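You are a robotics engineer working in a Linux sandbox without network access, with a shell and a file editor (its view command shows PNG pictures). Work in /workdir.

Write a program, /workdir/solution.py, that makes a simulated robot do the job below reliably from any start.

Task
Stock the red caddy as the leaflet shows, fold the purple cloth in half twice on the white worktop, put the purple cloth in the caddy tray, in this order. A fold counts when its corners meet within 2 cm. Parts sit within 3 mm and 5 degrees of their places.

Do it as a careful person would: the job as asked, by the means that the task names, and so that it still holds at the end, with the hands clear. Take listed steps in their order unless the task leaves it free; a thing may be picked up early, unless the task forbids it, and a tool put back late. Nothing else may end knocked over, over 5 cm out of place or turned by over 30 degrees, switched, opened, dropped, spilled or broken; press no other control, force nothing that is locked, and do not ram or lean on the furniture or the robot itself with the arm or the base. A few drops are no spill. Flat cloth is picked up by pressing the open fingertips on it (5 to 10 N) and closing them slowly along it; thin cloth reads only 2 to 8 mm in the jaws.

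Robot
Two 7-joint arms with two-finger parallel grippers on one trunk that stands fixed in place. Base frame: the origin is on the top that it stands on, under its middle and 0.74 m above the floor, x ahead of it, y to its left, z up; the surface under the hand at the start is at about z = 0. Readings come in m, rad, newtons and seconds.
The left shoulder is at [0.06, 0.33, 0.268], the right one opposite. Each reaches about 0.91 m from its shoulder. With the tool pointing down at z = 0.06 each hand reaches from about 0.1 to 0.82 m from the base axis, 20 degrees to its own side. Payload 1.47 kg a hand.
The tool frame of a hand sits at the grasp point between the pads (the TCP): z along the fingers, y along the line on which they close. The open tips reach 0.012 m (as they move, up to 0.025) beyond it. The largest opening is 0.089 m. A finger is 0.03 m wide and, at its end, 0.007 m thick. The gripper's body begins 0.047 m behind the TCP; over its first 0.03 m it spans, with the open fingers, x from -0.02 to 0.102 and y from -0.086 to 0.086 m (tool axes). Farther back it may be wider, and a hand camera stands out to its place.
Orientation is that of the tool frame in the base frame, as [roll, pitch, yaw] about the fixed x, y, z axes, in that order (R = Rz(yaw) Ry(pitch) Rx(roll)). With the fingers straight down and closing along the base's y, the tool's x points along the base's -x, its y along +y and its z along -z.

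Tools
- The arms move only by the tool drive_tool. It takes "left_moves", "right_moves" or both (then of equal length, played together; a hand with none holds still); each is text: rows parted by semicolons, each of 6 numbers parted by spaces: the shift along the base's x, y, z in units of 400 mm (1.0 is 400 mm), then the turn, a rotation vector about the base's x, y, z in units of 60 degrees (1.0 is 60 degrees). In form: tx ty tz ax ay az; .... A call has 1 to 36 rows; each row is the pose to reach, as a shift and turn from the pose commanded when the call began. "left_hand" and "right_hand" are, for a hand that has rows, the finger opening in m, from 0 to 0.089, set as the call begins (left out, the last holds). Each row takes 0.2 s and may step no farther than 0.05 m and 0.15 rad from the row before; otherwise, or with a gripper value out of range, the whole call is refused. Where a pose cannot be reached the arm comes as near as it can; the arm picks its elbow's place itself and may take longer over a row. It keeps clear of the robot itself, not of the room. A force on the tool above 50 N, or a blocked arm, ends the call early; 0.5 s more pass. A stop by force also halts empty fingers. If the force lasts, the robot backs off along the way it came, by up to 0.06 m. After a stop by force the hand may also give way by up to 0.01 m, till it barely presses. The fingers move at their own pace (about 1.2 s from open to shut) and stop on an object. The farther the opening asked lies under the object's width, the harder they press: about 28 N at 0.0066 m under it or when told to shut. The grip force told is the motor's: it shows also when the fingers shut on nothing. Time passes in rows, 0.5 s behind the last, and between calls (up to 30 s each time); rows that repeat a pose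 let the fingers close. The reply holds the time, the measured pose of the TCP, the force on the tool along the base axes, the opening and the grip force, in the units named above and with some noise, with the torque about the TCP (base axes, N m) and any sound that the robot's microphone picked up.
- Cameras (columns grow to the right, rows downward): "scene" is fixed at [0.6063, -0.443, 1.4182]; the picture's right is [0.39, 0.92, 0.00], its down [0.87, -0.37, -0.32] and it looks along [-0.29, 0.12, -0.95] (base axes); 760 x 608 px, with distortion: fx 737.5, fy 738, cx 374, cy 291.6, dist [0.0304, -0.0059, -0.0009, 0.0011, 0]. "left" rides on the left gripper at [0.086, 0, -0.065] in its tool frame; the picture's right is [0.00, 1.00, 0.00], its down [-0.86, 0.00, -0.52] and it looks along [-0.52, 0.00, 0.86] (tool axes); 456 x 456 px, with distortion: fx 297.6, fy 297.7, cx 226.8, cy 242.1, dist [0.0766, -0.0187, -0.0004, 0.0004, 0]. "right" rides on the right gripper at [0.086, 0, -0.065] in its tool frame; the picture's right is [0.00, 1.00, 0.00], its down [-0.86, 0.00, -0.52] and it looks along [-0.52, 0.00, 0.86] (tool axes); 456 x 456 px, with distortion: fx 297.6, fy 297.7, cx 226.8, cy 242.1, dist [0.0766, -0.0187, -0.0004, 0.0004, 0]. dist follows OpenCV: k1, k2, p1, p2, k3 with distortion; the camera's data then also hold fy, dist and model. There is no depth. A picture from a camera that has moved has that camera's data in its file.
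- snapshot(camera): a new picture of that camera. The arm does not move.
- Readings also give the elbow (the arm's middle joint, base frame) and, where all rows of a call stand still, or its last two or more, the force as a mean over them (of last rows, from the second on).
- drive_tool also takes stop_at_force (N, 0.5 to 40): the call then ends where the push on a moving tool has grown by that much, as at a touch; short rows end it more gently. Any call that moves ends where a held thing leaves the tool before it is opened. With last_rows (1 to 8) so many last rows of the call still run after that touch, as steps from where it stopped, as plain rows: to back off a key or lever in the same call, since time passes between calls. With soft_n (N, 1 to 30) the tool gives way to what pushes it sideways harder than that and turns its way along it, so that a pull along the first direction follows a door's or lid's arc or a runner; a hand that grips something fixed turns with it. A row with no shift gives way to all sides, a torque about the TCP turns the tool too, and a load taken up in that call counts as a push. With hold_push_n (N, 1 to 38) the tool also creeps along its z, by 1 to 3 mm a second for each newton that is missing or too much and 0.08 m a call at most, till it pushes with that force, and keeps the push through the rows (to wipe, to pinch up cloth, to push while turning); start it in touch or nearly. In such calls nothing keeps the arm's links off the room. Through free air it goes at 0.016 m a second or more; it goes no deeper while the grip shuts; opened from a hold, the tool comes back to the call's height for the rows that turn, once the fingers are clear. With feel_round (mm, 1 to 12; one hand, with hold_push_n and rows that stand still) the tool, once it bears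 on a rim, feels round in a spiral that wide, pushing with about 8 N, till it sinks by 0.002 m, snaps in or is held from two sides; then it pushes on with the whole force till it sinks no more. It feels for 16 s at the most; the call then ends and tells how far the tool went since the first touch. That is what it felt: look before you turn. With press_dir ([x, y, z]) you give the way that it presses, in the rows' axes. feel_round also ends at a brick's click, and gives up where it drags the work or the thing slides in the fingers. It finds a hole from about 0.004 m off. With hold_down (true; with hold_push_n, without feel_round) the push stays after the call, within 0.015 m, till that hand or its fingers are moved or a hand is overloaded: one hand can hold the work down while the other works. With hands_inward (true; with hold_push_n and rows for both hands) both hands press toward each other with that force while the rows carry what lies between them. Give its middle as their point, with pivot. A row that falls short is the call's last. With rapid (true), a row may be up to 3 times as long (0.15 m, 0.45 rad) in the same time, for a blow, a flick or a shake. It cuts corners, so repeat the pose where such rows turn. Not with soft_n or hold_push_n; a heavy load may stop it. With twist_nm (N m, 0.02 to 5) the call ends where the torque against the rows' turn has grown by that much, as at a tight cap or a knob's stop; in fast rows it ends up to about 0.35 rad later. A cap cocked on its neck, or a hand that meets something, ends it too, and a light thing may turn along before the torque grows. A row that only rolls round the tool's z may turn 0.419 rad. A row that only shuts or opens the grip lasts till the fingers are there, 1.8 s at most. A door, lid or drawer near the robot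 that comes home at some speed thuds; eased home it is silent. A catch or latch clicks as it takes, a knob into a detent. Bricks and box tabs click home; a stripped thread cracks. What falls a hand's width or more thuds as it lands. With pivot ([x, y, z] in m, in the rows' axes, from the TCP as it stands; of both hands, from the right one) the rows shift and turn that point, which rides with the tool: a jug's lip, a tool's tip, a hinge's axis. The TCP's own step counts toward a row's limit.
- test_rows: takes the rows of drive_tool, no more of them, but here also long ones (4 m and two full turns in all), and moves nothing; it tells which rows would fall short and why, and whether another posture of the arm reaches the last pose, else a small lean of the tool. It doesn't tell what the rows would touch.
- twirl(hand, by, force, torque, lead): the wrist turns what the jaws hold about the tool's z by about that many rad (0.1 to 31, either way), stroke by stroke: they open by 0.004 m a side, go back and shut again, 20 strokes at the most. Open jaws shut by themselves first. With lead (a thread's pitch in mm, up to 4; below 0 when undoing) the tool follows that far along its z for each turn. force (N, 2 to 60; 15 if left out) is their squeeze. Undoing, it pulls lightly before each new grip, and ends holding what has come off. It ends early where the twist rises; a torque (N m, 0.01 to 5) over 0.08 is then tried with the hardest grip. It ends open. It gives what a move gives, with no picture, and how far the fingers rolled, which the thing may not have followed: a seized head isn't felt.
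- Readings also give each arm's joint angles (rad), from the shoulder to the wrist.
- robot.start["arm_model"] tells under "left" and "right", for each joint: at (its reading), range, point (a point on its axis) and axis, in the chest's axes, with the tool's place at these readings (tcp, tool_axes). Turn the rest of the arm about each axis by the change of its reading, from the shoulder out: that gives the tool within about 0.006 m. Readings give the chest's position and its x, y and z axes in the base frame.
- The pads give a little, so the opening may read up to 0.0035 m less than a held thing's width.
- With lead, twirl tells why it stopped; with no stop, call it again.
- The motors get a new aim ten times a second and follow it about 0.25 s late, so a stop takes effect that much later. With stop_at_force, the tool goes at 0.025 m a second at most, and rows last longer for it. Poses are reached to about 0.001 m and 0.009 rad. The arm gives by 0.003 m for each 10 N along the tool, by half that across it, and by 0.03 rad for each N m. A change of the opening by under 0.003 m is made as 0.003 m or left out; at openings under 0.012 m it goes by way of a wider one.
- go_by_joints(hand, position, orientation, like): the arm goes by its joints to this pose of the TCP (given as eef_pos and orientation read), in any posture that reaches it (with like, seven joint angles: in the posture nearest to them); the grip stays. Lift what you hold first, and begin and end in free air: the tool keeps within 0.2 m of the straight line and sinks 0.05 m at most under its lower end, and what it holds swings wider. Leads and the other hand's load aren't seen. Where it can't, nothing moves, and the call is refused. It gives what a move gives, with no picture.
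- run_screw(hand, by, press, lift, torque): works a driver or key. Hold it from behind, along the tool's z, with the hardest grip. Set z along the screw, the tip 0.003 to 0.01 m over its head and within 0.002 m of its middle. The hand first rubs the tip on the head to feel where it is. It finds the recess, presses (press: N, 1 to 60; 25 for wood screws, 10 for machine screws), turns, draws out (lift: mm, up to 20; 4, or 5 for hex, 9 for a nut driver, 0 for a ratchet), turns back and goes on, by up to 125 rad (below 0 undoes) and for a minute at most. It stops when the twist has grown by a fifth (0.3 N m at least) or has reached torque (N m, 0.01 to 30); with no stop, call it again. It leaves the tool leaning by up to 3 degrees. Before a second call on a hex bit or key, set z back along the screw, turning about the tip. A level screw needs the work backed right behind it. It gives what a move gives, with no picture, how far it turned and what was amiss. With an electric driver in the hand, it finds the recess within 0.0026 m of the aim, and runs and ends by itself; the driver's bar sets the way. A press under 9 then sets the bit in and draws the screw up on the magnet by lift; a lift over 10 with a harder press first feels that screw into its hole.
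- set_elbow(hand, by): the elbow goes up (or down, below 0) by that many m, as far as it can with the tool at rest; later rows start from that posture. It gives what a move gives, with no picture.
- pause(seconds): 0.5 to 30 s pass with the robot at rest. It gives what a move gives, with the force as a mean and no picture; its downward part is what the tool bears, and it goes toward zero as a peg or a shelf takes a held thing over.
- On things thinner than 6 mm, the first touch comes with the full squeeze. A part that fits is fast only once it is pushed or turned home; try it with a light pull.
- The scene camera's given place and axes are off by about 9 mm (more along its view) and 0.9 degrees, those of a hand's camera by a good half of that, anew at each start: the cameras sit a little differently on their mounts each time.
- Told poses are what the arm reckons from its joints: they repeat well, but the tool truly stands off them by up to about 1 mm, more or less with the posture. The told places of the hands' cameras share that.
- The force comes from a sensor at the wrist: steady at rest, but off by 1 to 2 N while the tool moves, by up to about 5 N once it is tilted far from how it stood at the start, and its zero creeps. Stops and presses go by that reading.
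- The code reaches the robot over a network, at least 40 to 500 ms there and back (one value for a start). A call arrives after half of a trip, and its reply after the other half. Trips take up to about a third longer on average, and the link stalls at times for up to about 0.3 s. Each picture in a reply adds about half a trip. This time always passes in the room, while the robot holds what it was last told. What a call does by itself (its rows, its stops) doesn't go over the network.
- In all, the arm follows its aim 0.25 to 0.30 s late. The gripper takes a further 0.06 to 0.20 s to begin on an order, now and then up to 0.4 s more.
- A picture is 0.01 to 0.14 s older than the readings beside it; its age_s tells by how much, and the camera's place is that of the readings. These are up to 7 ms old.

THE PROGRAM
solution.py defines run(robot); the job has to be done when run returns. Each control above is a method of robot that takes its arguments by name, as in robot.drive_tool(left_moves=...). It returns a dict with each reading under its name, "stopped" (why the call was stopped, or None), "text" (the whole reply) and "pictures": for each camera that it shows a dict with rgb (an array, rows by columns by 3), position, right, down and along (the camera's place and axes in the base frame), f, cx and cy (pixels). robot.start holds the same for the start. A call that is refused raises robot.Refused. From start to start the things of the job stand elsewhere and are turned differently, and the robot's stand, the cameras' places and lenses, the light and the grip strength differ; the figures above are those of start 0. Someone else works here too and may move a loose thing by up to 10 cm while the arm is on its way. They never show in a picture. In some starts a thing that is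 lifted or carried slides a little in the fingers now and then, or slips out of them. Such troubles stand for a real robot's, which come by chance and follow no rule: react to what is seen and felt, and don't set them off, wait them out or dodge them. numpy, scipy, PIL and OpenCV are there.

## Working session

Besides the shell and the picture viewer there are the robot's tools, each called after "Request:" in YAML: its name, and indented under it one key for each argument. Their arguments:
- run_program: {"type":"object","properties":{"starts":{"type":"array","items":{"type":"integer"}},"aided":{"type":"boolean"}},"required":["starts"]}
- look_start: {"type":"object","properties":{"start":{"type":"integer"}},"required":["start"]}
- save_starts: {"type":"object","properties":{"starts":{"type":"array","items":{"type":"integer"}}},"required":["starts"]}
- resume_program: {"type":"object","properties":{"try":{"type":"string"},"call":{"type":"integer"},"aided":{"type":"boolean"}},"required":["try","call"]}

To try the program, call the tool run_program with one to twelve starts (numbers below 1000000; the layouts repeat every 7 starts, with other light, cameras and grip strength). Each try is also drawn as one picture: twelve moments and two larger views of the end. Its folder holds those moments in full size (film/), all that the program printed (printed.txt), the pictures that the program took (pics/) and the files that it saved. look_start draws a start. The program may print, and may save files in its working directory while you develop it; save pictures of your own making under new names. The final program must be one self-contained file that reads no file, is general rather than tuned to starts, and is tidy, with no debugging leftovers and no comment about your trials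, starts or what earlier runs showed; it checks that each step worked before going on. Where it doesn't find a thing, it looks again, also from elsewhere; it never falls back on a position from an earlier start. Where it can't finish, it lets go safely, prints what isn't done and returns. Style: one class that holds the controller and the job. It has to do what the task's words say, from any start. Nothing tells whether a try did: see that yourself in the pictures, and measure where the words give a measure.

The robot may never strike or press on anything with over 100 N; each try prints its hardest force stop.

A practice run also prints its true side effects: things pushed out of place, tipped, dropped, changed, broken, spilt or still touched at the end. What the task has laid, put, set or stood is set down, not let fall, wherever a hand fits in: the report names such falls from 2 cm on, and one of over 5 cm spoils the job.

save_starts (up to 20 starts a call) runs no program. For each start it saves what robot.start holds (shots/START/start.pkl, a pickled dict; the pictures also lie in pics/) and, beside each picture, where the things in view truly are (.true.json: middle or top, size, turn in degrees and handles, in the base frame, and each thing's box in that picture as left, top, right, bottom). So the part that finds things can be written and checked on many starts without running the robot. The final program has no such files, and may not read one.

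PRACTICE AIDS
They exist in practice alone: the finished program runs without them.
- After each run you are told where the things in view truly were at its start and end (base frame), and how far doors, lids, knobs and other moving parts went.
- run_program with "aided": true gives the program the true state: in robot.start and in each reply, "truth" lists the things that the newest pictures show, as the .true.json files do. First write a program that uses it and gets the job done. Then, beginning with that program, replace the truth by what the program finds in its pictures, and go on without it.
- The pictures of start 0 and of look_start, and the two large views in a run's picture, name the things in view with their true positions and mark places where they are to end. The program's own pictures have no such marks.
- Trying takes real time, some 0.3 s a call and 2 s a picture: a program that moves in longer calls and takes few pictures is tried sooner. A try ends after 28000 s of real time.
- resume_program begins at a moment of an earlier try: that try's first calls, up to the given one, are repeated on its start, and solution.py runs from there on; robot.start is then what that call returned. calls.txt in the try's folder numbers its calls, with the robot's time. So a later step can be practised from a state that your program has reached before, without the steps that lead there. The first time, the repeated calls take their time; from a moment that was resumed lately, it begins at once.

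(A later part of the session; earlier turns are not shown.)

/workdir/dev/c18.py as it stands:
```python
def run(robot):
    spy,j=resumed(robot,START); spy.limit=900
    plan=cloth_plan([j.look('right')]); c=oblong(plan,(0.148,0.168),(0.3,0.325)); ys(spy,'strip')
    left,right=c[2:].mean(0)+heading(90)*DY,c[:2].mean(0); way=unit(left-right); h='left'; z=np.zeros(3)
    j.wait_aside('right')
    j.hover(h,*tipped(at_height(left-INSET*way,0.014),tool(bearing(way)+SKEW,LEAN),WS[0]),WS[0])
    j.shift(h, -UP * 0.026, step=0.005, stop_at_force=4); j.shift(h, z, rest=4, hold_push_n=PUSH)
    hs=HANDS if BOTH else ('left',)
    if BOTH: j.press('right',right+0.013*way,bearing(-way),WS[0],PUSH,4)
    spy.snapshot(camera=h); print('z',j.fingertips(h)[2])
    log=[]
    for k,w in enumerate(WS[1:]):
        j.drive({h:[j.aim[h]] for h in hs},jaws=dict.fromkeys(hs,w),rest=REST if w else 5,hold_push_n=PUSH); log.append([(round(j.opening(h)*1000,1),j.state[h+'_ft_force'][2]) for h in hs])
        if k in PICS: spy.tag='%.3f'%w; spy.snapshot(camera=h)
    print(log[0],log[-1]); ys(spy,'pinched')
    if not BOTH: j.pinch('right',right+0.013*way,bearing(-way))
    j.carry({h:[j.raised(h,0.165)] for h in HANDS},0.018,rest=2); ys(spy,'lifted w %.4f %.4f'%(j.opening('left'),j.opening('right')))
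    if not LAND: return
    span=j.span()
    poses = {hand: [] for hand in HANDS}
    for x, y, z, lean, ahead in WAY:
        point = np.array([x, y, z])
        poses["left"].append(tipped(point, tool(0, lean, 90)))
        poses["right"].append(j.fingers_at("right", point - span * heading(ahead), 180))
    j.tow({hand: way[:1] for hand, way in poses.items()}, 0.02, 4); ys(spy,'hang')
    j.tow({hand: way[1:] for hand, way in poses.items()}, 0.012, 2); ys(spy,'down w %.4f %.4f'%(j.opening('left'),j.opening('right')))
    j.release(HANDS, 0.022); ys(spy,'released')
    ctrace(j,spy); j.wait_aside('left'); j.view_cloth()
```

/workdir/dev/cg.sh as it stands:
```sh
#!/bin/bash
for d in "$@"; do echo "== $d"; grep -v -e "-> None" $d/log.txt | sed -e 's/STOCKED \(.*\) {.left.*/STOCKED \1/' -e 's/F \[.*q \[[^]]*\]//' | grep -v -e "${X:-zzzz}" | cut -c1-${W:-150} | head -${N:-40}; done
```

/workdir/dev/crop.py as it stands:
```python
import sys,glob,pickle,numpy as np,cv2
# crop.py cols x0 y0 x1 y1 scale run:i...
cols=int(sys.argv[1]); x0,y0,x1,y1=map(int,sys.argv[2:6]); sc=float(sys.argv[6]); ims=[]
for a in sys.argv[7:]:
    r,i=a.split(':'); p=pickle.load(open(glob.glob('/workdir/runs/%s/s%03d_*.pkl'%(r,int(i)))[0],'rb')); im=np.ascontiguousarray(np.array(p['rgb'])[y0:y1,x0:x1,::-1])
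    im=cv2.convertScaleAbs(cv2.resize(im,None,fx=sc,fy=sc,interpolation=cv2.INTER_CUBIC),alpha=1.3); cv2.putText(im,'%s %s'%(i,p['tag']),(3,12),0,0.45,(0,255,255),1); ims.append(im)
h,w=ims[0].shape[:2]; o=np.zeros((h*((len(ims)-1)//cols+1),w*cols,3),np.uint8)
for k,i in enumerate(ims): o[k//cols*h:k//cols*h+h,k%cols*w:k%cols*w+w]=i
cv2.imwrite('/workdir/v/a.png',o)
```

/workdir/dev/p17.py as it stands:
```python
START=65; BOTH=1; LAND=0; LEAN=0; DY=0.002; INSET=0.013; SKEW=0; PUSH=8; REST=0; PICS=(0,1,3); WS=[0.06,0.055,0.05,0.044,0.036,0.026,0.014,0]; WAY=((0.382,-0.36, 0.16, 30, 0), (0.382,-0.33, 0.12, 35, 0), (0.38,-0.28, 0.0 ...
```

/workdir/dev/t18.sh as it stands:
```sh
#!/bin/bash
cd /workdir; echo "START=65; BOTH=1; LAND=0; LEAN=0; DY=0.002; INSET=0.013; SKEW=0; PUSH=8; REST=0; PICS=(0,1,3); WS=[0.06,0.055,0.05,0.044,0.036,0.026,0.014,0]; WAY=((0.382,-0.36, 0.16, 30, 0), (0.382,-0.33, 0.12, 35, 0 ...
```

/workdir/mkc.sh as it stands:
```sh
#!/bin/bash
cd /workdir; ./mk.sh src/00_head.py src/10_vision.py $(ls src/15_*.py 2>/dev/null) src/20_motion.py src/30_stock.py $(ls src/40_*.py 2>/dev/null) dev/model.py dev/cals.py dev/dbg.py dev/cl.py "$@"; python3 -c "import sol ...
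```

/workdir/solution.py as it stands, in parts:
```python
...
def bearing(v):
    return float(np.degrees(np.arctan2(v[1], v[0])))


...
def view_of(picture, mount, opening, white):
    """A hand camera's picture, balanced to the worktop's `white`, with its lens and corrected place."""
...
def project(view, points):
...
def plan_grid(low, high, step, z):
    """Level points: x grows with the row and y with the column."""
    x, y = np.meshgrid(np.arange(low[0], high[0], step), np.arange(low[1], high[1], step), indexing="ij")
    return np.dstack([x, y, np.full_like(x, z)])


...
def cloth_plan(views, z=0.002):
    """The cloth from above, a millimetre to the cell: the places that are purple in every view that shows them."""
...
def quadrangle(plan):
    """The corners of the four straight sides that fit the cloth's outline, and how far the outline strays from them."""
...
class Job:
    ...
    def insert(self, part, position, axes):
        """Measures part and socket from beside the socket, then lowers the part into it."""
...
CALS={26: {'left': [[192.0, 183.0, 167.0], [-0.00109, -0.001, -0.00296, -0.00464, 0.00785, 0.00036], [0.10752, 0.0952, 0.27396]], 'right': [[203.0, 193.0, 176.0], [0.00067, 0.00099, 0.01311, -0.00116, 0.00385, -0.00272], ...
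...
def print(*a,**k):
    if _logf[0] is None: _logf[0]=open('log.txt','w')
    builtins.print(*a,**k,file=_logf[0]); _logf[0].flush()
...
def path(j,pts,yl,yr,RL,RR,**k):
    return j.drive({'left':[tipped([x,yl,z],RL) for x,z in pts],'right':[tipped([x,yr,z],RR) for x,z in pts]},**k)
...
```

View /workdir/v/a.png

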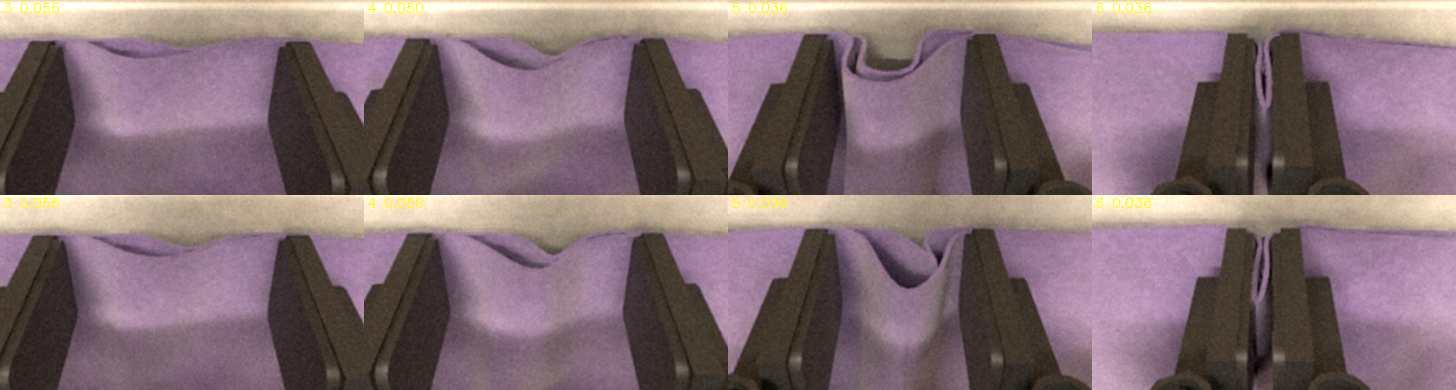

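```bash
cd /workdir && dev/t18.sh "PUSH=6; DY=-0.0005; WS=[0.044,0.04,0.035,0.028,0.02,0.012,0]; PICS=(0,1,2); LAND=1"
```

```text
(no output)
```

Request:
resume_program:
  try: "060_start65"
  call: 207
  aided: true

```text
start 65: the program ran to its end; ended at 505 s after 39 calls; force stops 0; side effects: none; picture: runs/066_start65/film.png
truly, at the start (base frame, m): cleaner can middle [0.177, -0.435, 0.067], turned 121.0 degrees; dye can middle [0.081, -0.662, 0.067], turned 121.0 degrees; developer can middle [0.086, -0.477, 0.067], turned 155.0 degrees; pocket lamp middle [0.163, -0.543, 0.052], turned 89.0 degrees; marking crayon middle [0.228, -0.609, 0.043], turned 125.0 degrees; purple cloth middle [0.227, -0.266, 0.019], its own corners [[0.198, -0.319, 0.001], [0.143, -0.22, 0.001], [0.334, -0.243, 0.001], [0.223, -0.389, 0.002]], 28% lying open; white worktop top [0.044, -0.24, 0.0], turned 90.0 degrees; caddy tray top [0.255, 0.095, 0.004], turned 90.0 degrees; clipboard middle [-0.148, -0.73, 0.009], turned 94.0 degrees; red caddy middle [0.217, 0.095, 0.021], turned 90.0 degrees
truly, at the end (base frame, m): cleaner can middle [0.109, -0.002, 0.071], turned 159.0 degrees; dye can middle [0.108, 0.057, 0.071], turned -68.0 degrees; developer can middle [0.107, 0.157, 0.071], turned -66.0 degrees; marking crayon middle [0.108, 0.205, 0.047], turned 109.0 degrees; purple cloth middle [0.311, -0.248, 0.004], its own corners [[0.396, -0.318, 0.007], [0.388, -0.315, 0.001], [0.392, -0.307, 0.001], [0.4, -0.306, 0.009]], 27% lying open; white worktop top [0.044, -0.24, 0.0], turned 90.0 degrees; red caddy middle [0.217, 0.095, 0.021], turned 90.0 degrees
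```

```bash
cd /workdir && dev/t18.sh "PUSH=6; DY=-0.002; WS=[0.06,0.055,0.05,0.044,0.036,0.026,0.014,0]; LAND=1"
```

```text
(no output)
```

Request:
resume_program:
  try: "060_start65"
  call: 207
  aided: true

```text
start 65: the program ran to its end; ended at 502 s after 40 calls; force stops 0; side effects: none; picture: runs/067_start65/film.png
truly, at the start (base frame, m): cleaner can middle [0.177, -0.435, 0.067], turned 121.0 degrees; dye can middle [0.081, -0.662, 0.067], turned 121.0 degrees; developer can middle [0.086, -0.477, 0.067], turned 155.0 degrees; pocket lamp middle [0.163, -0.543, 0.052], turned 89.0 degrees; marking crayon middle [0.228, -0.609, 0.043], turned 125.0 degrees; purple cloth middle [0.227, -0.266, 0.019], its own corners [[0.198, -0.319, 0.001], [0.143, -0.22, 0.001], [0.334, -0.243, 0.001], [0.223, -0.389, 0.002]], 28% lying open; white worktop top [0.044, -0.24, 0.0], turned 90.0 degrees; caddy tray top [0.255, 0.095, 0.004], turned 90.0 degrees; clipboard middle [-0.148, -0.73, 0.009], turned 94.0 degrees; red caddy middle [0.217, 0.095, 0.021], turned 90.0 degrees
truly, at the end (base frame, m): cleaner can middle [0.109, -0.002, 0.071], turned 159.0 degrees; dye can middle [0.108, 0.057, 0.071], turned -68.0 degrees; developer can middle [0.107, 0.157, 0.071], turned -66.0 degrees; marking crayon middle [0.108, 0.205, 0.047], turned 109.0 degrees; purple cloth middle [0.307, -0.238, 0.005], its own corners [[0.387, -0.318, 0.003], [0.382, -0.304, 0.001], [0.388, -0.294, 0.001], [0.396, -0.299, 0.007]], 27% lying open; white worktop top [0.044, -0.24, 0.0], turned 90.0 degrees; red caddy middle [0.217, 0.095, 0.021], turned 90.0 degrees
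```

```bash
cd /workdir; N=30 W=220 dev/cg.sh runs/06[67]_*; python3 dev/crop.py 4 90 250 370 400 1.3 06{6,7}_start65:{3,4,5,6}
```

```text
== runs/066_start65
strip y [-396  -81  -78 -390] x [392 393 395 395] z [1 5 7 2] max 318
z 0.004039866863623131
[(39.6, 5.9), (40.0, 6.3)] [(5.6, 6.4), (3.6, 5.6)]
pinched y [-382  -97  -93 -375] x [396 398 400 398] z [1 6 7 2] max 289
lifted w 0.0048 0.0036 y [-241 -230 -229 -241] x [397 391 394 401] z [17 22 24 27] max 16
hang y [-365 -354 -352 -365] x [391 384 386 397] z [ 9 13 14 21] max 19
down w 0.0048 0.0036 y [-317 -315 -306 -305] x [397 388 392 400] z [7 1 1 8] max 17
released y [-318 -315 -307 -306] x [396 388 392 400] z [7 1 1 9] max 17
[505 s11] view [[396,-318,7],[388,-315,1],[392,-307,1],[400,-306,9]] sides [160 157 166 163] stray 5 gaps [ 9 10 17]
== runs/067_start65
strip y [-396  -81  -78 -390] x [392 393 395 395] z [1 5 7 2] max 318
z 0.003850434592405985
[(54.9, 5.7), (54.9, 5.4)] [(4.0, 6.3), (3.6, 2.8)]
pinched y [-374 -110 -107 -365] x [390 398 400 393] z [1 6 8 2] max 267
lifted w 0.0040 0.0036 y [-245 -235 -235 -242] x [386 389 395 396] z [19 36 38 38] max 23
hang y [-372 -362 -361 -370] x [385 383 388 396] z [16 28 28 36] max 23
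down w 0.0040 0.0036 y [-318 -304 -294 -299] x [386 382 388 395] z [4 1 1 7] max 24
released y [-318 -304 -294 -299] x [387 382 388 396] z [3 1 1 7] max 24
[501 s11] view [[387,-318,3],[382,-304,1],[388,-294,1],[396,-299,7]] sides [159 155 174 163] stray 9 gaps [11 12 24]
```

View /workdir/v/a.png

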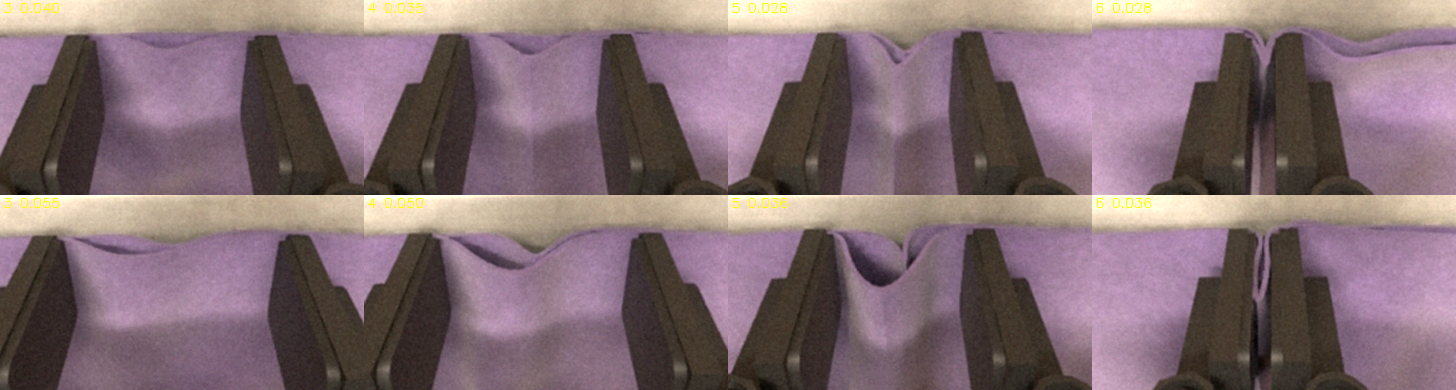

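```bash
cd /workdir && cat dev/cv.py | head -40; cat > dev/q1.py <<'EOF'
import sys,glob,pickle; sys.path.insert(0,'/workdir')
from solution import *
def load(r,i):
    p=pickle.load(open(glob.glob('/workdir/runs/%s/s%03d_*.pkl'%(r,int(i)))[0],'rb')); return p
ims=[]
for a in sys.argv[1:]:
    r,i=a.split(':'); p=load(r,i); n=int(r.split('start')[1]); w,m,_=CALS[n]['right']
    v=view_of(p,np.array(m),0.089,np.array(w)); pl=cloth_plan([v]); q,s=quadrangle(pl)
    q=q[np.argsort([(-90.0 - bearing(c - q.mean(0))) % 360 for c in q])]; print(a,np.round(q[:,:2]*1000,1).tolist())
    g=plan_grid((0.2,-0.42),(0.42,-0.05),0.0005,0.002); px=project(v,g).astype(np.float32)
    im=cv2.remap(np.ascontiguousarray(np.array(p['rgb'])[...,::-1]),px[...,0],px[...,1],cv2.INTER_LINEAR)
    cv2.polylines(im,[np.int32((q-g[0,0])[:,1::-1]/0.0005)],True,(0,255,0),1); ims.append(im)
cv2.imwrite('/workdir/v/a.png',np.vstack([np.hstack(ims[k:k+2]) for k in range(0,len(ims),2)]))
EOF
python3 dev/q1.py 060_start65:36 060_start62:36 060_start63:37 060_start67:36
```

```text
import sys,glob,pickle,numpy as np,cv2
sys.path.insert(0,'/workdir')
import os
src=''.join(open(f).read() for f in ['/workdir/src/00_head.py','/workdir/src/10_vision.py']+glob.glob('/workdir/src/15_*.py'))
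exec(src)
np.set_printoptions(precision=4, suppress=True, linewidth=170)
def load(run,i):
    p=pickle.load(open(glob.glob('/workdir/runs/%s/s%03d_*.pkl'%(run,i))[0],'rb')); h=p['hand']
    v=view_of(p,p['extra']['mount'][h],p['state'][h+'_width'],p['extra']['white'][h]); v.p=p
    t=[t for t in p['truth'] or [] if 'cloth' in t['name']]
    v.true=np.array(t[0]['own_corners']) if t else None
    return v
def bgr(rgb,g=200): return np.ascontiguousarray(np.clip(rgb[...,::-1]*g,0,255).astype(np.uint8))
def plan(v,low=(0.05,-0.5),high=(0.45,-0.03),step=0.0005,z=0.002):
    g=plan_grid(low,high,step,z); im=bgr(sample(v.rgb,project(v,g)),260)
    if v.true is not None:
        for k,c in enumerate(v.true):
            q=(int((c[1]-low[1])/step),int((c[0]-low[0])/step)); cv2.circle(im,q,5,(0,255,255),1); cv2.putText(im,str(k),(q[0]+6,q[1]),0,0.5,(0,255,255),1)
    return im
def draw(v,pl,tips=None,scale=1.5):
    im=bgr(sample(v.rgb,project(v,pl.grid)),240); im=cv2.resize(im,None,fx=scale,fy=scale)
    P=lambda c:tuple(int(x) for x in ((np.array(c)-pl.grid[0,0])[1::-1]/0.001+0.5)*scale)
    for c in pl.outline[::3]: im[P(c)[::-1]]=(0,0,255)
    if v.true is not None:
        for k,c in enumerate(v.true): cv2.circle(im,P(c),4,(0,160,255),1); cv2.putText(im,str(k),P(c+0.004),0,0.4,(0,160,255),1)
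    for t in tips or []:
        cv2.line(im,P(t.at),P(t.at+0.015*t.out),(0,150,0),1); cv2.putText(im,' '.join('%d'%(100*s) for s in t.shares),P(t.at+0.02*t.out-(0,0.02,0)),0,0.4,(0,100,0),1)
    return im
def sheet(ims,cols,f='/workdir/v/a.png'):
    h=max(i.shape[0] for i in ims); w=max(i.shape[1] for i in ims); o=np.zeros((h*((len(ims)-1)//cols+1),w*cols,3),np.uint8)
    for k,i in enumerate(ims): o[k//cols*h:k//cols*h+i.shape[0],k%cols*w:k%cols*w+i.shape[1]]=i
    cv2.imwrite(f,o)
```

View /workdir/v/a.png

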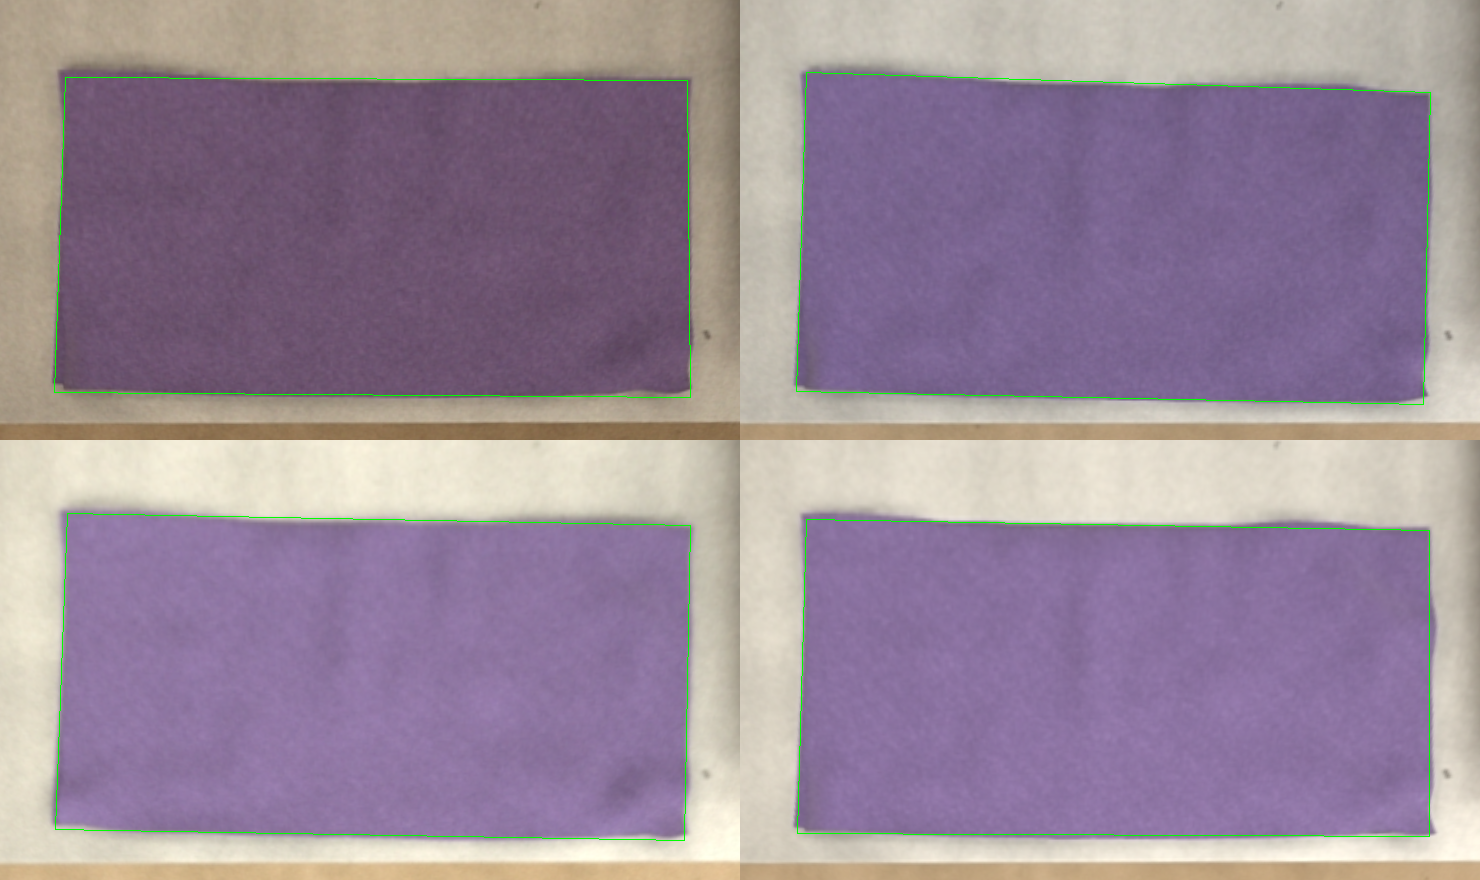

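```bash
cd /workdir && sed -i 's/left,right=c\[2:\].mean(0)+heading(90)\*DY,c\[:2\].mean(0);/left,right=c[2:].mean(0)+heading(90)*DY,c[:2].mean(0)+heading(90)*RY;/' dev/c18.py && sed -i 's/START=65; BOTH=1; LAND=0; LEAN=0; DY=0.002; INSET=0.013; SKEW=0; PUSH=8; REST=0; PICS=(0,1,3); WS=\[[^]]*\];/START=65; BOTH=1; LAND=1; LEAN=0; DY=-0.0005; RY=0; INSET=0.013; SKEW=0; PUSH=6; REST=0; PICS=(); WS=[0.044,0.04,0.035,0.028,0.02,0.012,0];/' dev/t18.sh && dev/t18.sh "RY=-0.003"
```

```text
(no output)
```

Request:
resume_program:
  try: "060_start65"
  call: 207
  aided: true

```text
start 65: the program ran to its end; ended at 503 s after 36 calls; force stops 0; side effects: none; picture: runs/068_start65/film.png
truly, at the start (base frame, m): cleaner can middle [0.177, -0.435, 0.067], turned 121.0 degrees; dye can middle [0.081, -0.662, 0.067], turned 121.0 degrees; developer can middle [0.086, -0.477, 0.067], turned 155.0 degrees; pocket lamp middle [0.163, -0.543, 0.052], turned 89.0 degrees; marking crayon middle [0.228, -0.609, 0.043], turned 125.0 degrees; purple cloth middle [0.227, -0.266, 0.019], its own corners [[0.198, -0.319, 0.001], [0.143, -0.22, 0.001], [0.334, -0.243, 0.001], [0.223, -0.389, 0.002]], 28% lying open; white worktop top [0.044, -0.24, 0.0], turned 90.0 degrees; caddy tray top [0.255, 0.095, 0.004], turned 90.0 degrees; clipboard middle [-0.148, -0.73, 0.009], turned 94.0 degrees; red caddy middle [0.217, 0.095, 0.021], turned 90.0 degrees
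truly, at the end (base frame, m): cleaner can middle [0.109, -0.002, 0.071], turned 159.0 degrees; dye can middle [0.108, 0.057, 0.071], turned -68.0 degrees; developer can middle [0.107, 0.157, 0.071], turned -66.0 degrees; marking crayon middle [0.108, 0.205, 0.047], turned 109.0 degrees; purple cloth middle [0.311, -0.248, 0.004], its own corners [[0.395, -0.318, 0.007], [0.388, -0.317, 0.001], [0.39, -0.309, 0.001], [0.4, -0.306, 0.009]], 27% lying open; white worktop top [0.044, -0.24, 0.0], turned 90.0 degrees; red caddy middle [0.217, 0.095, 0.021], turned 90.0 degrees
```

```bash
cd /workdir && dev/t18.sh "WS=[0.049,0.045,0.04,0.034,0.026,0.015,0]; WAY=((0.382,-0.295, 0.165, 0, 0), (0.382,-0.265, 0.12, 0, 0), (0.38,-0.215, 0.075, 0, 0), (0.375,-0.175, 0.042, 0, 2), (0.371,-0.145, 0.024, 0, 4.3), (0.366,-0.11, 0.012, 0, 7.5))"
```

```text
(no output)
```

Request:
resume_program:
  try: "060_start65"
  call: 207
  aided: true

```text
start 65: the program ran to its end; ended at 504 s after 36 calls; force stops 0; side effects: none; picture: runs/069_start65/film.png
truly, at the start (base frame, m): cleaner can middle [0.177, -0.435, 0.067], turned 121.0 degrees; dye can middle [0.081, -0.662, 0.067], turned 121.0 degrees; developer can middle [0.086, -0.477, 0.067], turned 155.0 degrees; pocket lamp middle [0.163, -0.543, 0.052], turned 89.0 degrees; marking crayon middle [0.228, -0.609, 0.043], turned 125.0 degrees; purple cloth middle [0.227, -0.266, 0.019], its own corners [[0.198, -0.319, 0.001], [0.143, -0.22, 0.001], [0.334, -0.243, 0.001], [0.223, -0.389, 0.002]], 28% lying open; white worktop top [0.044, -0.24, 0.0], turned 90.0 degrees; caddy tray top [0.255, 0.095, 0.004], turned 90.0 degrees; clipboard middle [-0.148, -0.73, 0.009], turned 94.0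 degrees; red caddy middle [0.217, 0.095, 0.021], turned 90.0 degrees
truly, at the end (base frame, m): cleaner can middle [0.109, -0.002, 0.071], turned 159.0 degrees; dye can middle [0.108, 0.057, 0.071], turned -68.0 degrees; developer can middle [0.107, 0.157, 0.071], turned -66.0 degrees; pocket lamp middle [0.108, 0.108, 0.056], turned -124.0 degrees; marking crayon middle [0.108, 0.205, 0.047], turned 109.0 degrees; purple cloth middle [0.314, -0.179, 0.004], its own corners [[0.418, -0.241, 0.002], [0.367, -0.236, 0.001], [0.385, -0.231, 0.001], [0.421, -0.225, 0.001]], 30% lying open; white worktop top [0.044, -0.24, 0.0], turned 90.0 degrees; red caddy middle [0.217, 0.095, 0.021], turned 90.0 degrees
```

```bash
cd /workdir; N=30 W=220 X="strip\|^z\|^\[\[" dev/cg.sh runs/06[89]_*
```

```text
== runs/068_start65
[(39.6, 5.8), (40.0, 4.3)] [(6.0, 6.2), (4.8, 8.9)]
pinched y [-382  -97  -94 -375] x [394 399 401 397] z [1 6 8 2] max 288
lifted w 0.0044 0.0048 y [-240 -229 -228 -240] x [396 392 396 400] z [17 23 24 27] max 14
hang y [-366 -355 -354 -366] x [388 383 386 394] z [ 8 13 13 21] max 17
down w 0.0044 0.0036 y [-316 -315 -307 -304] x [395 388 390 400] z [7 1 1 8] max 18
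released y [-318 -317 -309 -306] x [395 388 390 400] z [7 1 1 9] max 18
[503 s8] view [[395,-318,7],[388,-317,1],[390,-309,1],[400,-306,9]] sides [160 158 164 163] stray 7 gaps [ 8  9 18]
== runs/069_start65
[(44.9, 6.0), (44.9, 5.6)] [(4.4, 6.2), (3.6, 5.2)]
pinched y [-379 -108 -105 -369] x [395 400 402 399] z [1 6 8 2] max 274
lifted w 0.0044 0.0036 y [-237 -229 -230 -234] x [413 376 380 420] z [22 25 29 44] max 48
hang y [-294 -287 -287 -293] x [408 371 374 417] z [19 22 26 42] max 51
down w 0.0044 0.0036 y [-241 -236 -231 -224] x [418 367 385 421] z [2 1 1 1] max 55
released y [-241 -236 -231 -225] x [418 367 385 421] z [2 1 1 1] max 55
[503 s8] view [[418,-241,2],[367,-236,1],[385,-231,1],[421,-225,1]] sides [176 155 169 196] stray 28 gaps [16 19 55]
```

```bash
cd /workdir && cat src/30_stock.py
```

```text
    # ------------------------------------------------------------ the caddy

    def search_caddy(self, hand):
        """Looks from one place after another till the caddy shows; returns that view."""
        for eye, side in (((0.42, 0.08, 0.36), -15), ((0.40, -0.12, 0.40), -30), ((0.42, 0.22, 0.40), 15),
                          ((0.45, 0.0, 0.50), 0)):
            view = self.look_from(hand, eye, at_height(eye - 0.2 * heading(side), 0.0), side)
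            if view is None:
                continue
            self.white[hand] = self.white[hand] * white_of(view)
            view = self.look(hand)
            place = rough_caddy(view)
            if place is not None:
                self.caddy = place
                return view
        raise Trouble("the caddy was not found")

    def calibrate(self, hand):
        """Finds the caddy, and from its rims seen from several sides how the hand's camera truly sits."""
        for height in (0.24, 0.28, 0.21):
            self.mount[hand] = np.zeros(6)
            views = [self.search_caddy(hand)]
            row = on_caddy(self.caddy, 0.0, 0.0, RIM_Z)
            for across_row, along_row, lower in ((0.18, 0.14, 0.0), (0.11, 0.0, 0.03), (0.12, -0.16, 0.0)):
                eye = on_caddy(self.caddy, across_row, along_row, height - lower)
                views.append(self.look_from(hand, eye, row, bearing(eye - row)))
            fit = fit_caddy([view for view in views if view is not None], self.caddy, PARTS)
            self.shift(hand, UP * (0.28 - self.aim[hand][0][2]))
            if fit is not None and fit[2] < 0.4:
                self.mount[hand], self.caddy = fit[:2]
                return
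        raise Trouble("the caddy's sockets could not be measured")

    def refind_caddy(self, part=None):
        """Finds the caddy anew from over its tray, whatever stands in it or is held."""
        eye = on_caddy(self.caddy, 0.2, 0.0, 0.33)
        self.glide(*aimed(eye, on_caddy(self.caddy, 0.06, 0.0, 0.0), self.caddy[2]), part, within=0.05)
        view = self.look("right")
        place, score = match_rims(view, self.caddy, PARTS, 0.004)
        if score < 0.3:
            place = rough_caddy(view)
            if place is None:
                raise Trouble("the caddy is not where it was")
            place = match_rims(view, place, PARTS, 0.02)[0]
        refitted = refit_caddy(view, place, PARTS, self.hidden_in(view, part))
        self.caddy = place if refitted is None else refitted

    def hidden_in(self, view, part):
        """The pixels that the stocked parts and the held one hide."""
        position, axes = self.pose("right")
        hidden = np.zeros_like(view.free)
        for other in self.stocked:
            hidden |= covered_by(view, above_rim(other), at_height(self.seat(other), RIM_Z), UP)
        if part is not None:
            hidden |= covered_by(view, part, position + axes @ self.held[0], axes @ self.held[1])
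        return hidden

    def seat(self, part):
        return on_caddy(self.caddy, 0.0, part.seat, FLOOR_Z)

    def in_caddy(self, places, out):
        """Whether places lie over the caddy, no farther than `out` from its row toward the tray."""
        across_row, along_row, _ = np.transpose((places - at_height(self.caddy, 0.0)) @ tool(self.caddy[2]))
        return (across_row > -TRAY[0]) & (across_row < out) & (np.abs(along_row) < TRAY[3])

    def obstacles(self, but=None):
        """Posts for the parts, wherever they are, and for the caddy's walls and its row."""
        posts = [BRACKET]
        for part in PARTS:
            if part in self.stocked:
                posts += posts_of(part, self.seat(part))
            elif part is not but and part.name in self.loose:
                posts += posts_of(part, *self.loose[part.name])
        along, out = np.arange(TRAY[2], TRAY[3] + 0.004, 0.007), np.arange(-TRAY[0], TRAY[1], 0.007)
        walls = [(x, y) for x in (-TRAY[0], 0.0, TRAY[0] - 0.002, TRAY[1] + 0.002) for y in along]
        walls += [(x, y) for x in out for y in (TRAY[2] - 0.002, TRAY[3] + 0.002)]
        return posts + [(*on_caddy(self.caddy, x, y, 0.0)[:2], 0.003, RIM_Z) for x, y in walls]

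    # ------------------------------------------------------------ finding the parts

    def survey(self, wide):
        """Looks over the worktop from several sides and notes where the loose parts are."""
        places = [(-20, 0.40), (-45, 0.40), (-70, 0.40), (-95, 0.40)]
        if wide:
            places = [(68, 0.66), (52, 0.55), (35, 0.45), (8, 0.40)] + places
        self.shift("right", UP * max(0.25 - self.aim["right"][0][2], 0.0), jaws=JAWS_OPEN)
        views = [self.look("right") for way, radius in places
                 if self.swing("right", self.around("right", way, radius, 0.3), tool(way))]
        grid = plan_grid(WORKTOP[0], WORKTOP[1] if wide else (WORKTOP[1][0], -0.1), 0.004, 0.0).reshape(-1, 3)
        for x, y, radius, _ in TALL:
            grid = grid[np.hypot(grid[:, 0] - x, grid[:, 1] - y) > radius + 0.01]
        on_row = grid[self.in_caddy(grid, TRAY[0])] + UP * RIM_Z
        coarse = plan_grid(*WORKTOP, 0.015, 0.015).reshape(-1, 3)
        purple, shown = (sum(pick(view.free & mask, project(view, coarse)) for view, mask in zip(views, masks))
                         for masks in ([view.masks["purple"] for view in views], [True] * len(views)))
        self.heap = [(x, y, 0.012, HEAP_Z) for x, y, _ in coarse[purple > 0.5 * shown]]
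        self.loose = {}
        for part in sorted(PARTS, key=lambda p: p.paint[0][0] == "white"):
            if part in self.stocked:
                pose = (self.seat(part), UP)
            else:
                *pose, score = best_pose(views, part, *standing_poses(np.vstack([grid, on_row])))
                if wide and score < 0.5:
                    *lying, lying_score = best_pose(views, part, *lying_poses(part, grid[::2], (0.002, 0.022), 15))
                    pose, score = (lying, lying_score) if lying_score > score else (pose, score)
                if score < 0.25:
                    continue
                self.loose[part.name] = tuple(pose)
            for view in views:
                view.free &= ~(covered_by(view, part, *pose) & ~view.masks["white"])

    def refresh(self, view, wanted):
        """Checks the standing parts against a new view; returns whether the wanted one was seen."""
        seen = False
        for part in PARTS:
            foot, axis = self.loose.get(part.name, (None, None))
            if foot is None or axis[2] < 0.98 or not paint_share(view, part, foot[None], axis[None])[1][0]:
                continue
            for spread in (0.012, 0.125):
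                places = plan_grid(foot[:2] - spread, foot[:2] + spread, 0.002, foot[2]).reshape(-1, 3)
                found, _, score = best_pose([view], part, *standing_poses(places))
                if score > 0.45:
                    found = fit_part([view], part, lambda v: (found + np.r_[v, 0.0], UP), np.full(2, 0.01))[0]
                    self.loose[part.name] = (found, UP)
                    seen |= part is wanted
                    break
        return seen

    def measure_lying(self, part):
        """Looks at a fallen part from close by and from several sides; returns its foot and axis."""
        foot, axis = self.loose[part.name]
        middle = foot + axis * height_of(part) / 2
        out = middle - self.base("right")
        ahead = np.interp(np.hypot(*out[:2]), (0.12, 0.3), (0.22, 0.12))
        views = []
        for side in bearing(out) + np.array([-45, -10, 30, -75, -105, 60, -130]):
            if len(views) < 3:
                views += filter(None, [self.look_from("right", middle + ahead * heading(side) + UP * 0.27, middle, side)])
        if len(views) < 2:
            raise Trouble(f"the hand can't get a look at the fallen {part.name}")
        places = plan_grid(middle[:2] - 0.045, middle[:2] + 0.045, 0.004, 0.0).reshape(-1, 3)
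        foot, axis, _ = best_pose(views, part, *lying_poses(part, places, np.arange(0.002, 0.045, 0.007), 10))
        floor = FLOOR_Z * self.in_caddy(middle, TRAY[1])
        *pose, score = max((fit_lying(views, part, end, way, floor)
                            for end, way in ((foot, axis), (foot + axis * height_of(part), -axis))), key=lambda f: f[2])
        if score < 0.45:
            raise Trouble(f"the fallen {part.name} is not where it was")
        self.loose[part.name] = tuple(pose)
        return pose

    def measure_held(self, part, view):
        """Corrects the held part's foot and axis in the tool frame by a view."""
        if self.opening("right") < part.grip * 0.55:
            raise Trouble(f"the {part.name} slipped out of the hand")
        position, axes = self.pose("right")
        foot, axis = self.held
        pads = float((UP * 0.008 - foot) @ axis)
        slide, tilt, aside = (g.reshape(-1, 1) for g in np.meshgrid(
            np.arange(-0.004, 0.02, 0.0007), np.radians(np.arange(-5, 5.1, 0.5)), (-0.0008, 0.0, 0.0008)))
        sideways = np.cross((0, 1, 0), axis)
        tilted = unit(axis + tilt * sideways)
        feet = foot + pads * axis - (pads + slide) * tilted + aside * sideways
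        foot, axis, _ = best_pose([view], part, position + feet @ axes.T, tilted @ axes.T)
        foot, axis, share = fit_part([view], part, bent(foot, axis, pads),
                                     np.array([0.0005, 0.0005, 0.001, 0.01, 0.01]), reaches=(3, 2))
        if share > 0.4:
            self.held = (foot - position) @ axes, axis @ axes

    # ------------------------------------------------------------ handling the parts

    def route(self, goal):
        """A line for the right hand that keeps off its column, the worktop's edges and the parts that stand about."""
        start = self.aim["right"][0]
        if np.hypot(*(goal - start)[:2]) < 0.1:
            return np.array([start, goal])
        grid = plan_grid(*WORKTOP, 0.01, 0.0)
        cost = 1 + 30000 * nearness(np.linalg.norm(grid - self.base("right"), axis=2), 0.205)
        cost += 80 * nearness(np.minimum(grid[..., :2] - WORKTOP[0], WORKTOP[1] - grid[..., :2]).min(2), 0.2)
        for x, y, _, _ in TALL:
            cost += 300 * nearness(np.linalg.norm(grid - (x, y, 0), axis=2), 0.15)
        for foot in [foot for foot, _ in self.loose.values()] + [self.seat(part) for part in self.stocked]:
            cost += 60 * nearness(np.linalg.norm((grid - foot)[..., :2], axis=2), 0.12)
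        cost += 30 * nearness(np.linalg.norm(grid - on_caddy(self.caddy, 0.0, TRAY[2], 0.0), axis=2), 0.14)
        return cheapest_way(grid, cost, start, goal)

    def glide(self, position, axes, part=None, jaws=None, within=0.004):
        """Takes the right hand to a pose: up, across no higher than needed, and down; slowly if it holds a part."""
        points = hand_points(jaws or self.opening("right"))[::3]
        if part is not None:
            points = np.vstack([points, part_points(part, *self.held)])
        step = 0.035 if part is None else 0.016
        poses = [self.aim["right"]] + self.along("right", self.route(position), axes, step)
        posts = np.array(self.obstacles() + self.heap)
        heights = []
        for at, turned in poses:
            spread = points @ turned.T
            over = cdist(posts[:, :2], (at + spread)[:, :2]) < posts[:, 2:3] + 0.022
            heights.append(np.max(over * posts[:, 3:] - spread[:, 2]) + (0.035 if part is None else 0.02))
        heights = np.maximum(ndimage.maximum_filter1d(heights, 3), [at[2] for at, _ in poses])
        heights = np.max(heights - 0.02 * np.abs(np.subtract.outer(*[np.arange(len(poses))] * 2)), axis=1)
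        path = [(at_height(at, z), turned) for (at, turned), z in zip(poses, heights)]
        if self.move("right", *path, (position, axes), step=step + 0.011, jaws=jaws, rest=1):
            raise Trouble(self.state["stopped"])
        if not self.arrived("right", position, within):
            raise Trouble("the right hand could not get to its place")

    def best_grasp(self, options, opening, part):
        """Of (cost, position, axes) options, the cheapest that the arm reaches, with room for the fingers to close."""
        points = np.vstack([hand_points(opening), hand_points(min(opening, part.grip))])
        posts = [post for post in self.obstacles(but=part) + TALL if np.hypot(*(options[0][1][:2] - post[:2])) < 0.22]
        ranked = []
        for cost, position, axes in options:
            roll = wrap(bearing(position - self.base("right")) - yaw_of(axes))
            room = clearance(points @ axes.T + position, posts)
            cost += sum(nearness(np.linalg.norm(position - p) + 0.05 * np.linalg.norm(axes - a), 0.05) for p, a in self.tried)
            if room > 0.0015 and abs(roll) < 168:
                ranked.append((cost + abs(roll) / 900 - min(room, 0.012) / 0.02, position, axes))
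        line = self.route(at_height(options[0][1], max(options[0][1][2] + 0.06, 0.2)))
        for _, position, axes in sorted(ranked, key=lambda option: option[0])[:16]:
            if self.reaches("right", *self.along("right", line, axes, 0.035)[::-4][::-1], (position, axes), (line[-1], axes)):
                self.tried.append((position, axes))
                return position, axes
        return None

    def take(self, part, position, axes):
        """Lowers the open hand round a part and closes on it."""
        if self.move("right", (position, axes), step=0.01, stop_at_force=4, rest=1):
            raise Trouble(f"the hand met something on its way down to the {part.name}")
        self.set_jaws("right", 0.0)
        if not part.grip * 0.75 < self.opening("right") < part.grip + 0.002:
            raise Trouble(f"the {part.name} was not between the fingers")
        foot, axis = self.loose.pop(part.name)
        self.held = (foot - position) @ axes * (1, 0, 1), unit(axis @ axes * (1, 0, 1))

    def pick_standing(self, part):
        """Takes a standing part by its top."""
        opening = min(part.grip + 0.024, JAWS_OPEN)
        for _ in range(4):
            foot = self.loose[part.name][0]
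            pads = foot + UP * (height_of(part) - part.depth - 0.008)
            out = foot - self.base("right")
            least = np.interp(np.hypot(*out[:2]), (0.11, 0.14, 0.2, 0.21), (20, 14, 7, 0))
            options = []
            for lean in (least, least + 8, least + 16):
                for roll in range(-150, 151, 15) if lean == 0 else range(-30, 31, 15):
                    axes = tool(bearing(out) + roll, lean)
                    options.append((lean / 30 + abs(roll) / 600, pads - 0.008 * axes[:, 2], axes))
            grasp = self.best_grasp(options, opening, part)
            if grasp is None:
                raise Trouble(f"there is no room to take the {part.name}")
            position, axes = grasp
            above = at_height(position, foot[2] + height_of(part) + 0.045)
            self.glide(above + unit(out) * least / 700, axes, jaws=opening)
            if not self.refresh(self.look("right"), part):
                raise Trouble(f"the {part.name} is not where it was")
            moved = self.loose[part.name][0] - foot
            if np.linalg.norm(moved) < 0.008:
                self.move("right", (above + moved - UP * 0.01, axes))
                return self.take(part, position + moved, axes)
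        raise Trouble(f"the {part.name} does not stay put")

    def carried_to(self, foot, axes, axis=UP):
        """The tool pose, turned as little as may be from `axes`, that has the held part at `foot` along `axis`."""
        way = np.cross(axes @ self.held[1], axis)
        axes = turn(unit(way) * np.arctan2(np.linalg.norm(way), axes @ self.held[1] @ axis)) @ axes
        return foot - axes @ self.held[0], axes

    def let_go(self, part, gap, away):
        self.held = None
        self.set_jaws("right", min(part.grip + gap, JAWS_OPEN))
        self.shift("right", away, step=0.025)

    def set_in_tray(self, part):
        """Sets the held part down in the middle of the tray by touch: upright if the grasp allows, else on its side."""
        foot = on_caddy(self.caddy, 0.135, -0.02, FLOOR_Z)
        way = bearing(foot - self.base("right"))
        axes, axis = tool(way - 15, 30 * self.held[0][0] / height_of(part)), UP
        if self.held[1][2] > -0.5:
            camera_at_top = self.held[1][0] > 0
            axes, axis = tool(way - 145 * camera_at_top), heading(way + (-145 if camera_at_top else 180))
            foot = on_caddy(self.caddy, 0.16, 0.02, FLOOR_Z + part.grip / 2) - axis * height_of(part) / 2
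        position, axes = self.carried_to(foot, axes, axis)
        self.glide(position + UP * 0.04, axes, part)
        self.measure_held(part, self.look("right"))
        position, axes = self.carried_to(foot, axes, axis)
        self.move("right", (position + UP * 0.03, axes), (position - UP * 0.012, axes), step=0.004, stop_at_force=2)
        self.let_go(part, 0.03, -0.05 * axes[:, 2] + UP * 0.03)
        self.loose[part.name] = (foot, axis)

    def pick_lying(self, part, ways):
        """Takes a fallen part in an early one of these ways (height up it, yaw from its axis, lean, roll) that fits."""
        foot, axis = self.loose[part.name]
        for opening in (part.grip + 0.018, part.grip + 0.008):
            options = []
            for height, yaw, lean, roll in ways:
                axes = turn(axis * np.radians(roll)) @ tool(bearing(axis) + yaw, lean)
                lowest = (hand_points(part.grip) @ axes.T)[:, 2].min()
                depth = min(part.grip / 2 - 0.003, 0.014 + abs(lean) / 4000 + abs(roll) / 2000) + 0.012 * abs(axis[2])
                options.append((len(options) / 60,
                                foot + axis * height - axes[:, 2] * (depth + lowest) / axes[2, 2], axes))
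            grasp = self.best_grasp(options, opening, part)
            if grasp is not None:
                self.glide(grasp[0] + UP * (part.grip + 0.015), grasp[1], jaws=opening)
                self.take(part, *grasp)
                return True
        return False

    def roll_free(self, part):
        """Rolls a fallen part away from what it lies against, with the shut fingers on its back."""
        foot, axis = self.loose[part.name]
        posts, side = self.obstacles(but=part) + TALL, heading(bearing(axis) + 90)
        side = max(side, -side, key=lambda s: clearance(part_points(part, foot + 0.03 * s, axis), posts))
        top = foot + axis * height_of(part) * 0.45 + UP * (part.grip / 2 + tip_reach(0.0))
        options = [(abs(ahead), top + ahead * side, tool(bearing(side) + yaw))
                   for yaw in (0, 180) for ahead in (-0.005, 0.0, 0.005, 0.008)]
        grasp = self.best_grasp(options, 0.0, part)
        if grasp is None:
            raise Trouble(f"there is no room to get at the fallen {part.name}")
        self.glide(grasp[0] + UP * 0.02, grasp[1], jaws=0.0)
        self.shift("right", -UP * 0.028, step=0.002, stop_at_force=2)
        stroke = 2 * (0.013 - (grasp[0] - top) @ side)
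        self.shift("right", np.zeros(3), hold_push_n=4, rest=3)
        self.shift("right", side * stroke, step=0.002, hold_push_n=4, rest=4)
        self.shift("right", UP * 0.02, step=0.004)
        self.loose[part.name] = (foot + side * stroke / 2, axis)

    def stand_up(self, part):
        """Stands a fallen part up in the tray; where it lies awkwardly, it is first laid there the right way round."""
        length = height_of(part)
        for _ in range(5):
            foot, axis = self.measure_lying(part)
            hard = max(foot[2], foot[2] + axis[2] * length) < FLOOR_Z + part.grip / 2 + 0.003
            if hard and self.pick_lying(part, [(length * 0.76, 180, lean, 0) for lean in (-45, -38)]):
                return self.set_in_tray(part)
            if self.pick_lying(part, [(length * share, yaw, lean, roll)
                                      for lean, roll in ((0, 0), (0, 12), (0, -12), (20, 0), (-20, 0), (0, 24), (0, -24))
                                      for share in (0.5, 0.65, 0.35, 0.78) for yaw in (180, 0)]):
                self.set_in_tray(part)
            else:
                self.roll_free(part)
            self.shift("right", UP * max(0.22 - self.aim["right"][0][2], 0.0), jaws=JAWS_OPEN)
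        raise Trouble(f"the fallen {part.name} could not be stood up")

    def socket_pose(self, part):
        """The tool pose that seats the held part, or holds it a few millimetres short where the hand needs that."""
        options = []
        for yaw in range(-180, 180, 6):
            position, axes = self.carried_to(self.seat(part), tool(yaw))
            options += [(short / 0.015, position + UP * short, axes) for short in (0.0, 0.005, 0.01)]
        return self.best_grasp(options, part.grip + 0.008, part)

    def insert(self, part, position, axes):
        """Measures part and socket from beside the socket, then lowers the part into it."""
        short = round((position + axes @ self.held[0])[2] - FLOOR_Z, 4)
        refound = False
        for attempt in range(4):
            beside = self.carried_to(on_caddy(self.caddy, 0.065, part.seat, RIM_Z + 0.025), axes)
            if np.linalg.norm(beside[0] - self.aim["right"][0]) < 0.08:
                self.move("right", beside, step=0.016, rest=1)
            else:
                self.glide(*beside, part)
            view = self.look("right")
            self.measure_held(part, view)
            position, axes = self.pose("right")
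            place = refit_caddy(view, self.caddy, PARTS, self.hidden_in(view, part))
            if place is not None:
                self.caddy = place
            elif not refound:
                refound = True
                self.refind_caddy(part)
                continue
            drift = self.aim["right"][0] - position, turn_between(axes, self.aim["right"][1])
            position, axes = self.carried_to(self.seat(part), axes)
            position, axes = position + drift[0], turn(drift[1]) @ axes
            over = position + UP * (RIM_Z - FLOOR_Z + 0.012)
            if self.move("right", (over + UP * 0.008, axes), (over, axes), step=0.016, rest=1) \
                    or not self.arrived("right", over):
                raise Trouble(f"the {part.name} did not get over its socket")
            self.move("right", (position + UP * (short or -0.003), axes), step=0.005, stop_at_force=3, rest=1)
            if self.opening("right") < part.grip * 0.55:
                raise Trouble(f"the {part.name} slipped out of the hand")
            if attempt and (self.pose("right")[0] - position)[2] > 0.02:
                self.move("right", self.aim["right"], hold_push_n=8, feel_round=3, press_dir=[0, 0, -1], rest=2)
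                self.move("right", (at_height(self.aim["right"][0], position[2] + short), axes),
                          step=0.005, stop_at_force=3)
            if (self.pose("right")[0] - position)[2] < 0.016:
                self.let_go(part, 0.012, UP * max(0.185 - position[2], 0.06))
                return self.shift("right", 0.1 * heading(self.caddy[2] - 30))
            self.shift("right", UP * 0.02)
        raise Trouble(f"the {part.name} does not go into its socket")

    def is_seated(self, part):
        """Whether the part shows in its socket, seen from over the tray."""
        places = np.vstack([self.seat(part) + plan_grid((-0.003, -0.003), (0.0035, 0.0035), 0.001, rise).reshape(-1, 3)
                            for rise in RIM_Z - FLOOR_Z + np.arange(0.0, 0.045, 0.002)])
        for along_row in min(part.seat, 0.03) + np.array([0.0, -0.05]):
            eye = on_caddy(self.caddy, 0.19, along_row, 0.28)
            self.glide(*aimed(eye, self.seat(part) + UP * 0.02, bearing(eye - self.seat(part))), jaws=JAWS_OPEN, within=0.05)
            foot, _, score = best_pose([self.look("right")], above_rim(part), *standing_poses(places))
            if score > 0.4 and foot[2] < RIM_Z + 0.009:
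                return True
        return False

    def stock_part(self, part):
        if part.name not in self.loose:
            raise Trouble(f"the {part.name} was not found")
        if self.loose[part.name][1][2] < 0.98:
            self.stand_up(part)
        self.pick_standing(part)
        target = self.socket_pose(part)
        if target is None:
            self.set_in_tray(part)
            self.pick_standing(part)
            target = self.socket_pose(part)
        if target is None:
            raise Trouble(f"the hand has no room at the {part.name}'s socket")
        self.insert(part, *target)
        if not self.is_seated(part):
            raise Trouble(f"the {part.name} does not show in its socket")

    def free_hand(self, part):
        """After a mishap: sets down what the right hand still holds, and opens it."""
        self.shift("right", np.zeros(3), rest=4)
        if self.held is not None and self.opening("right") > part.grip * 0.55:
            try:
                self.set_in_tray(part)
            except Trouble:
                self.shift("right", -UP * 0.2 * (self.opening("right") > part.grip * 0.55), step=0.005, stop_at_force=2)
        self.let_go(part, 0.03, UP * 0.06)
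        self.shift("right", UP * max(0.22 - self.aim["right"][0][2], 0.0))
        self.swing("right", self.around("right", 35, 0.4, 0.27), tool(35))

    def stock(self):
        self.survey(wide=False)
        for part in PARTS:
            self.tried = []
            for attempt in range(9):
                try:
                    if attempt:
                        self.free_hand(part)
                        if self.is_seated(part):
                            break
                        self.survey(wide=True)
                    self.stock_part(part)
                    break
                except Trouble as trouble:
                    print(f"Trying again: {trouble}")
            else:
                raise Trouble(f"the {part.name} could not be stocked")
            self.loose.pop(part.name, None)
            self.stocked.append(part)
```

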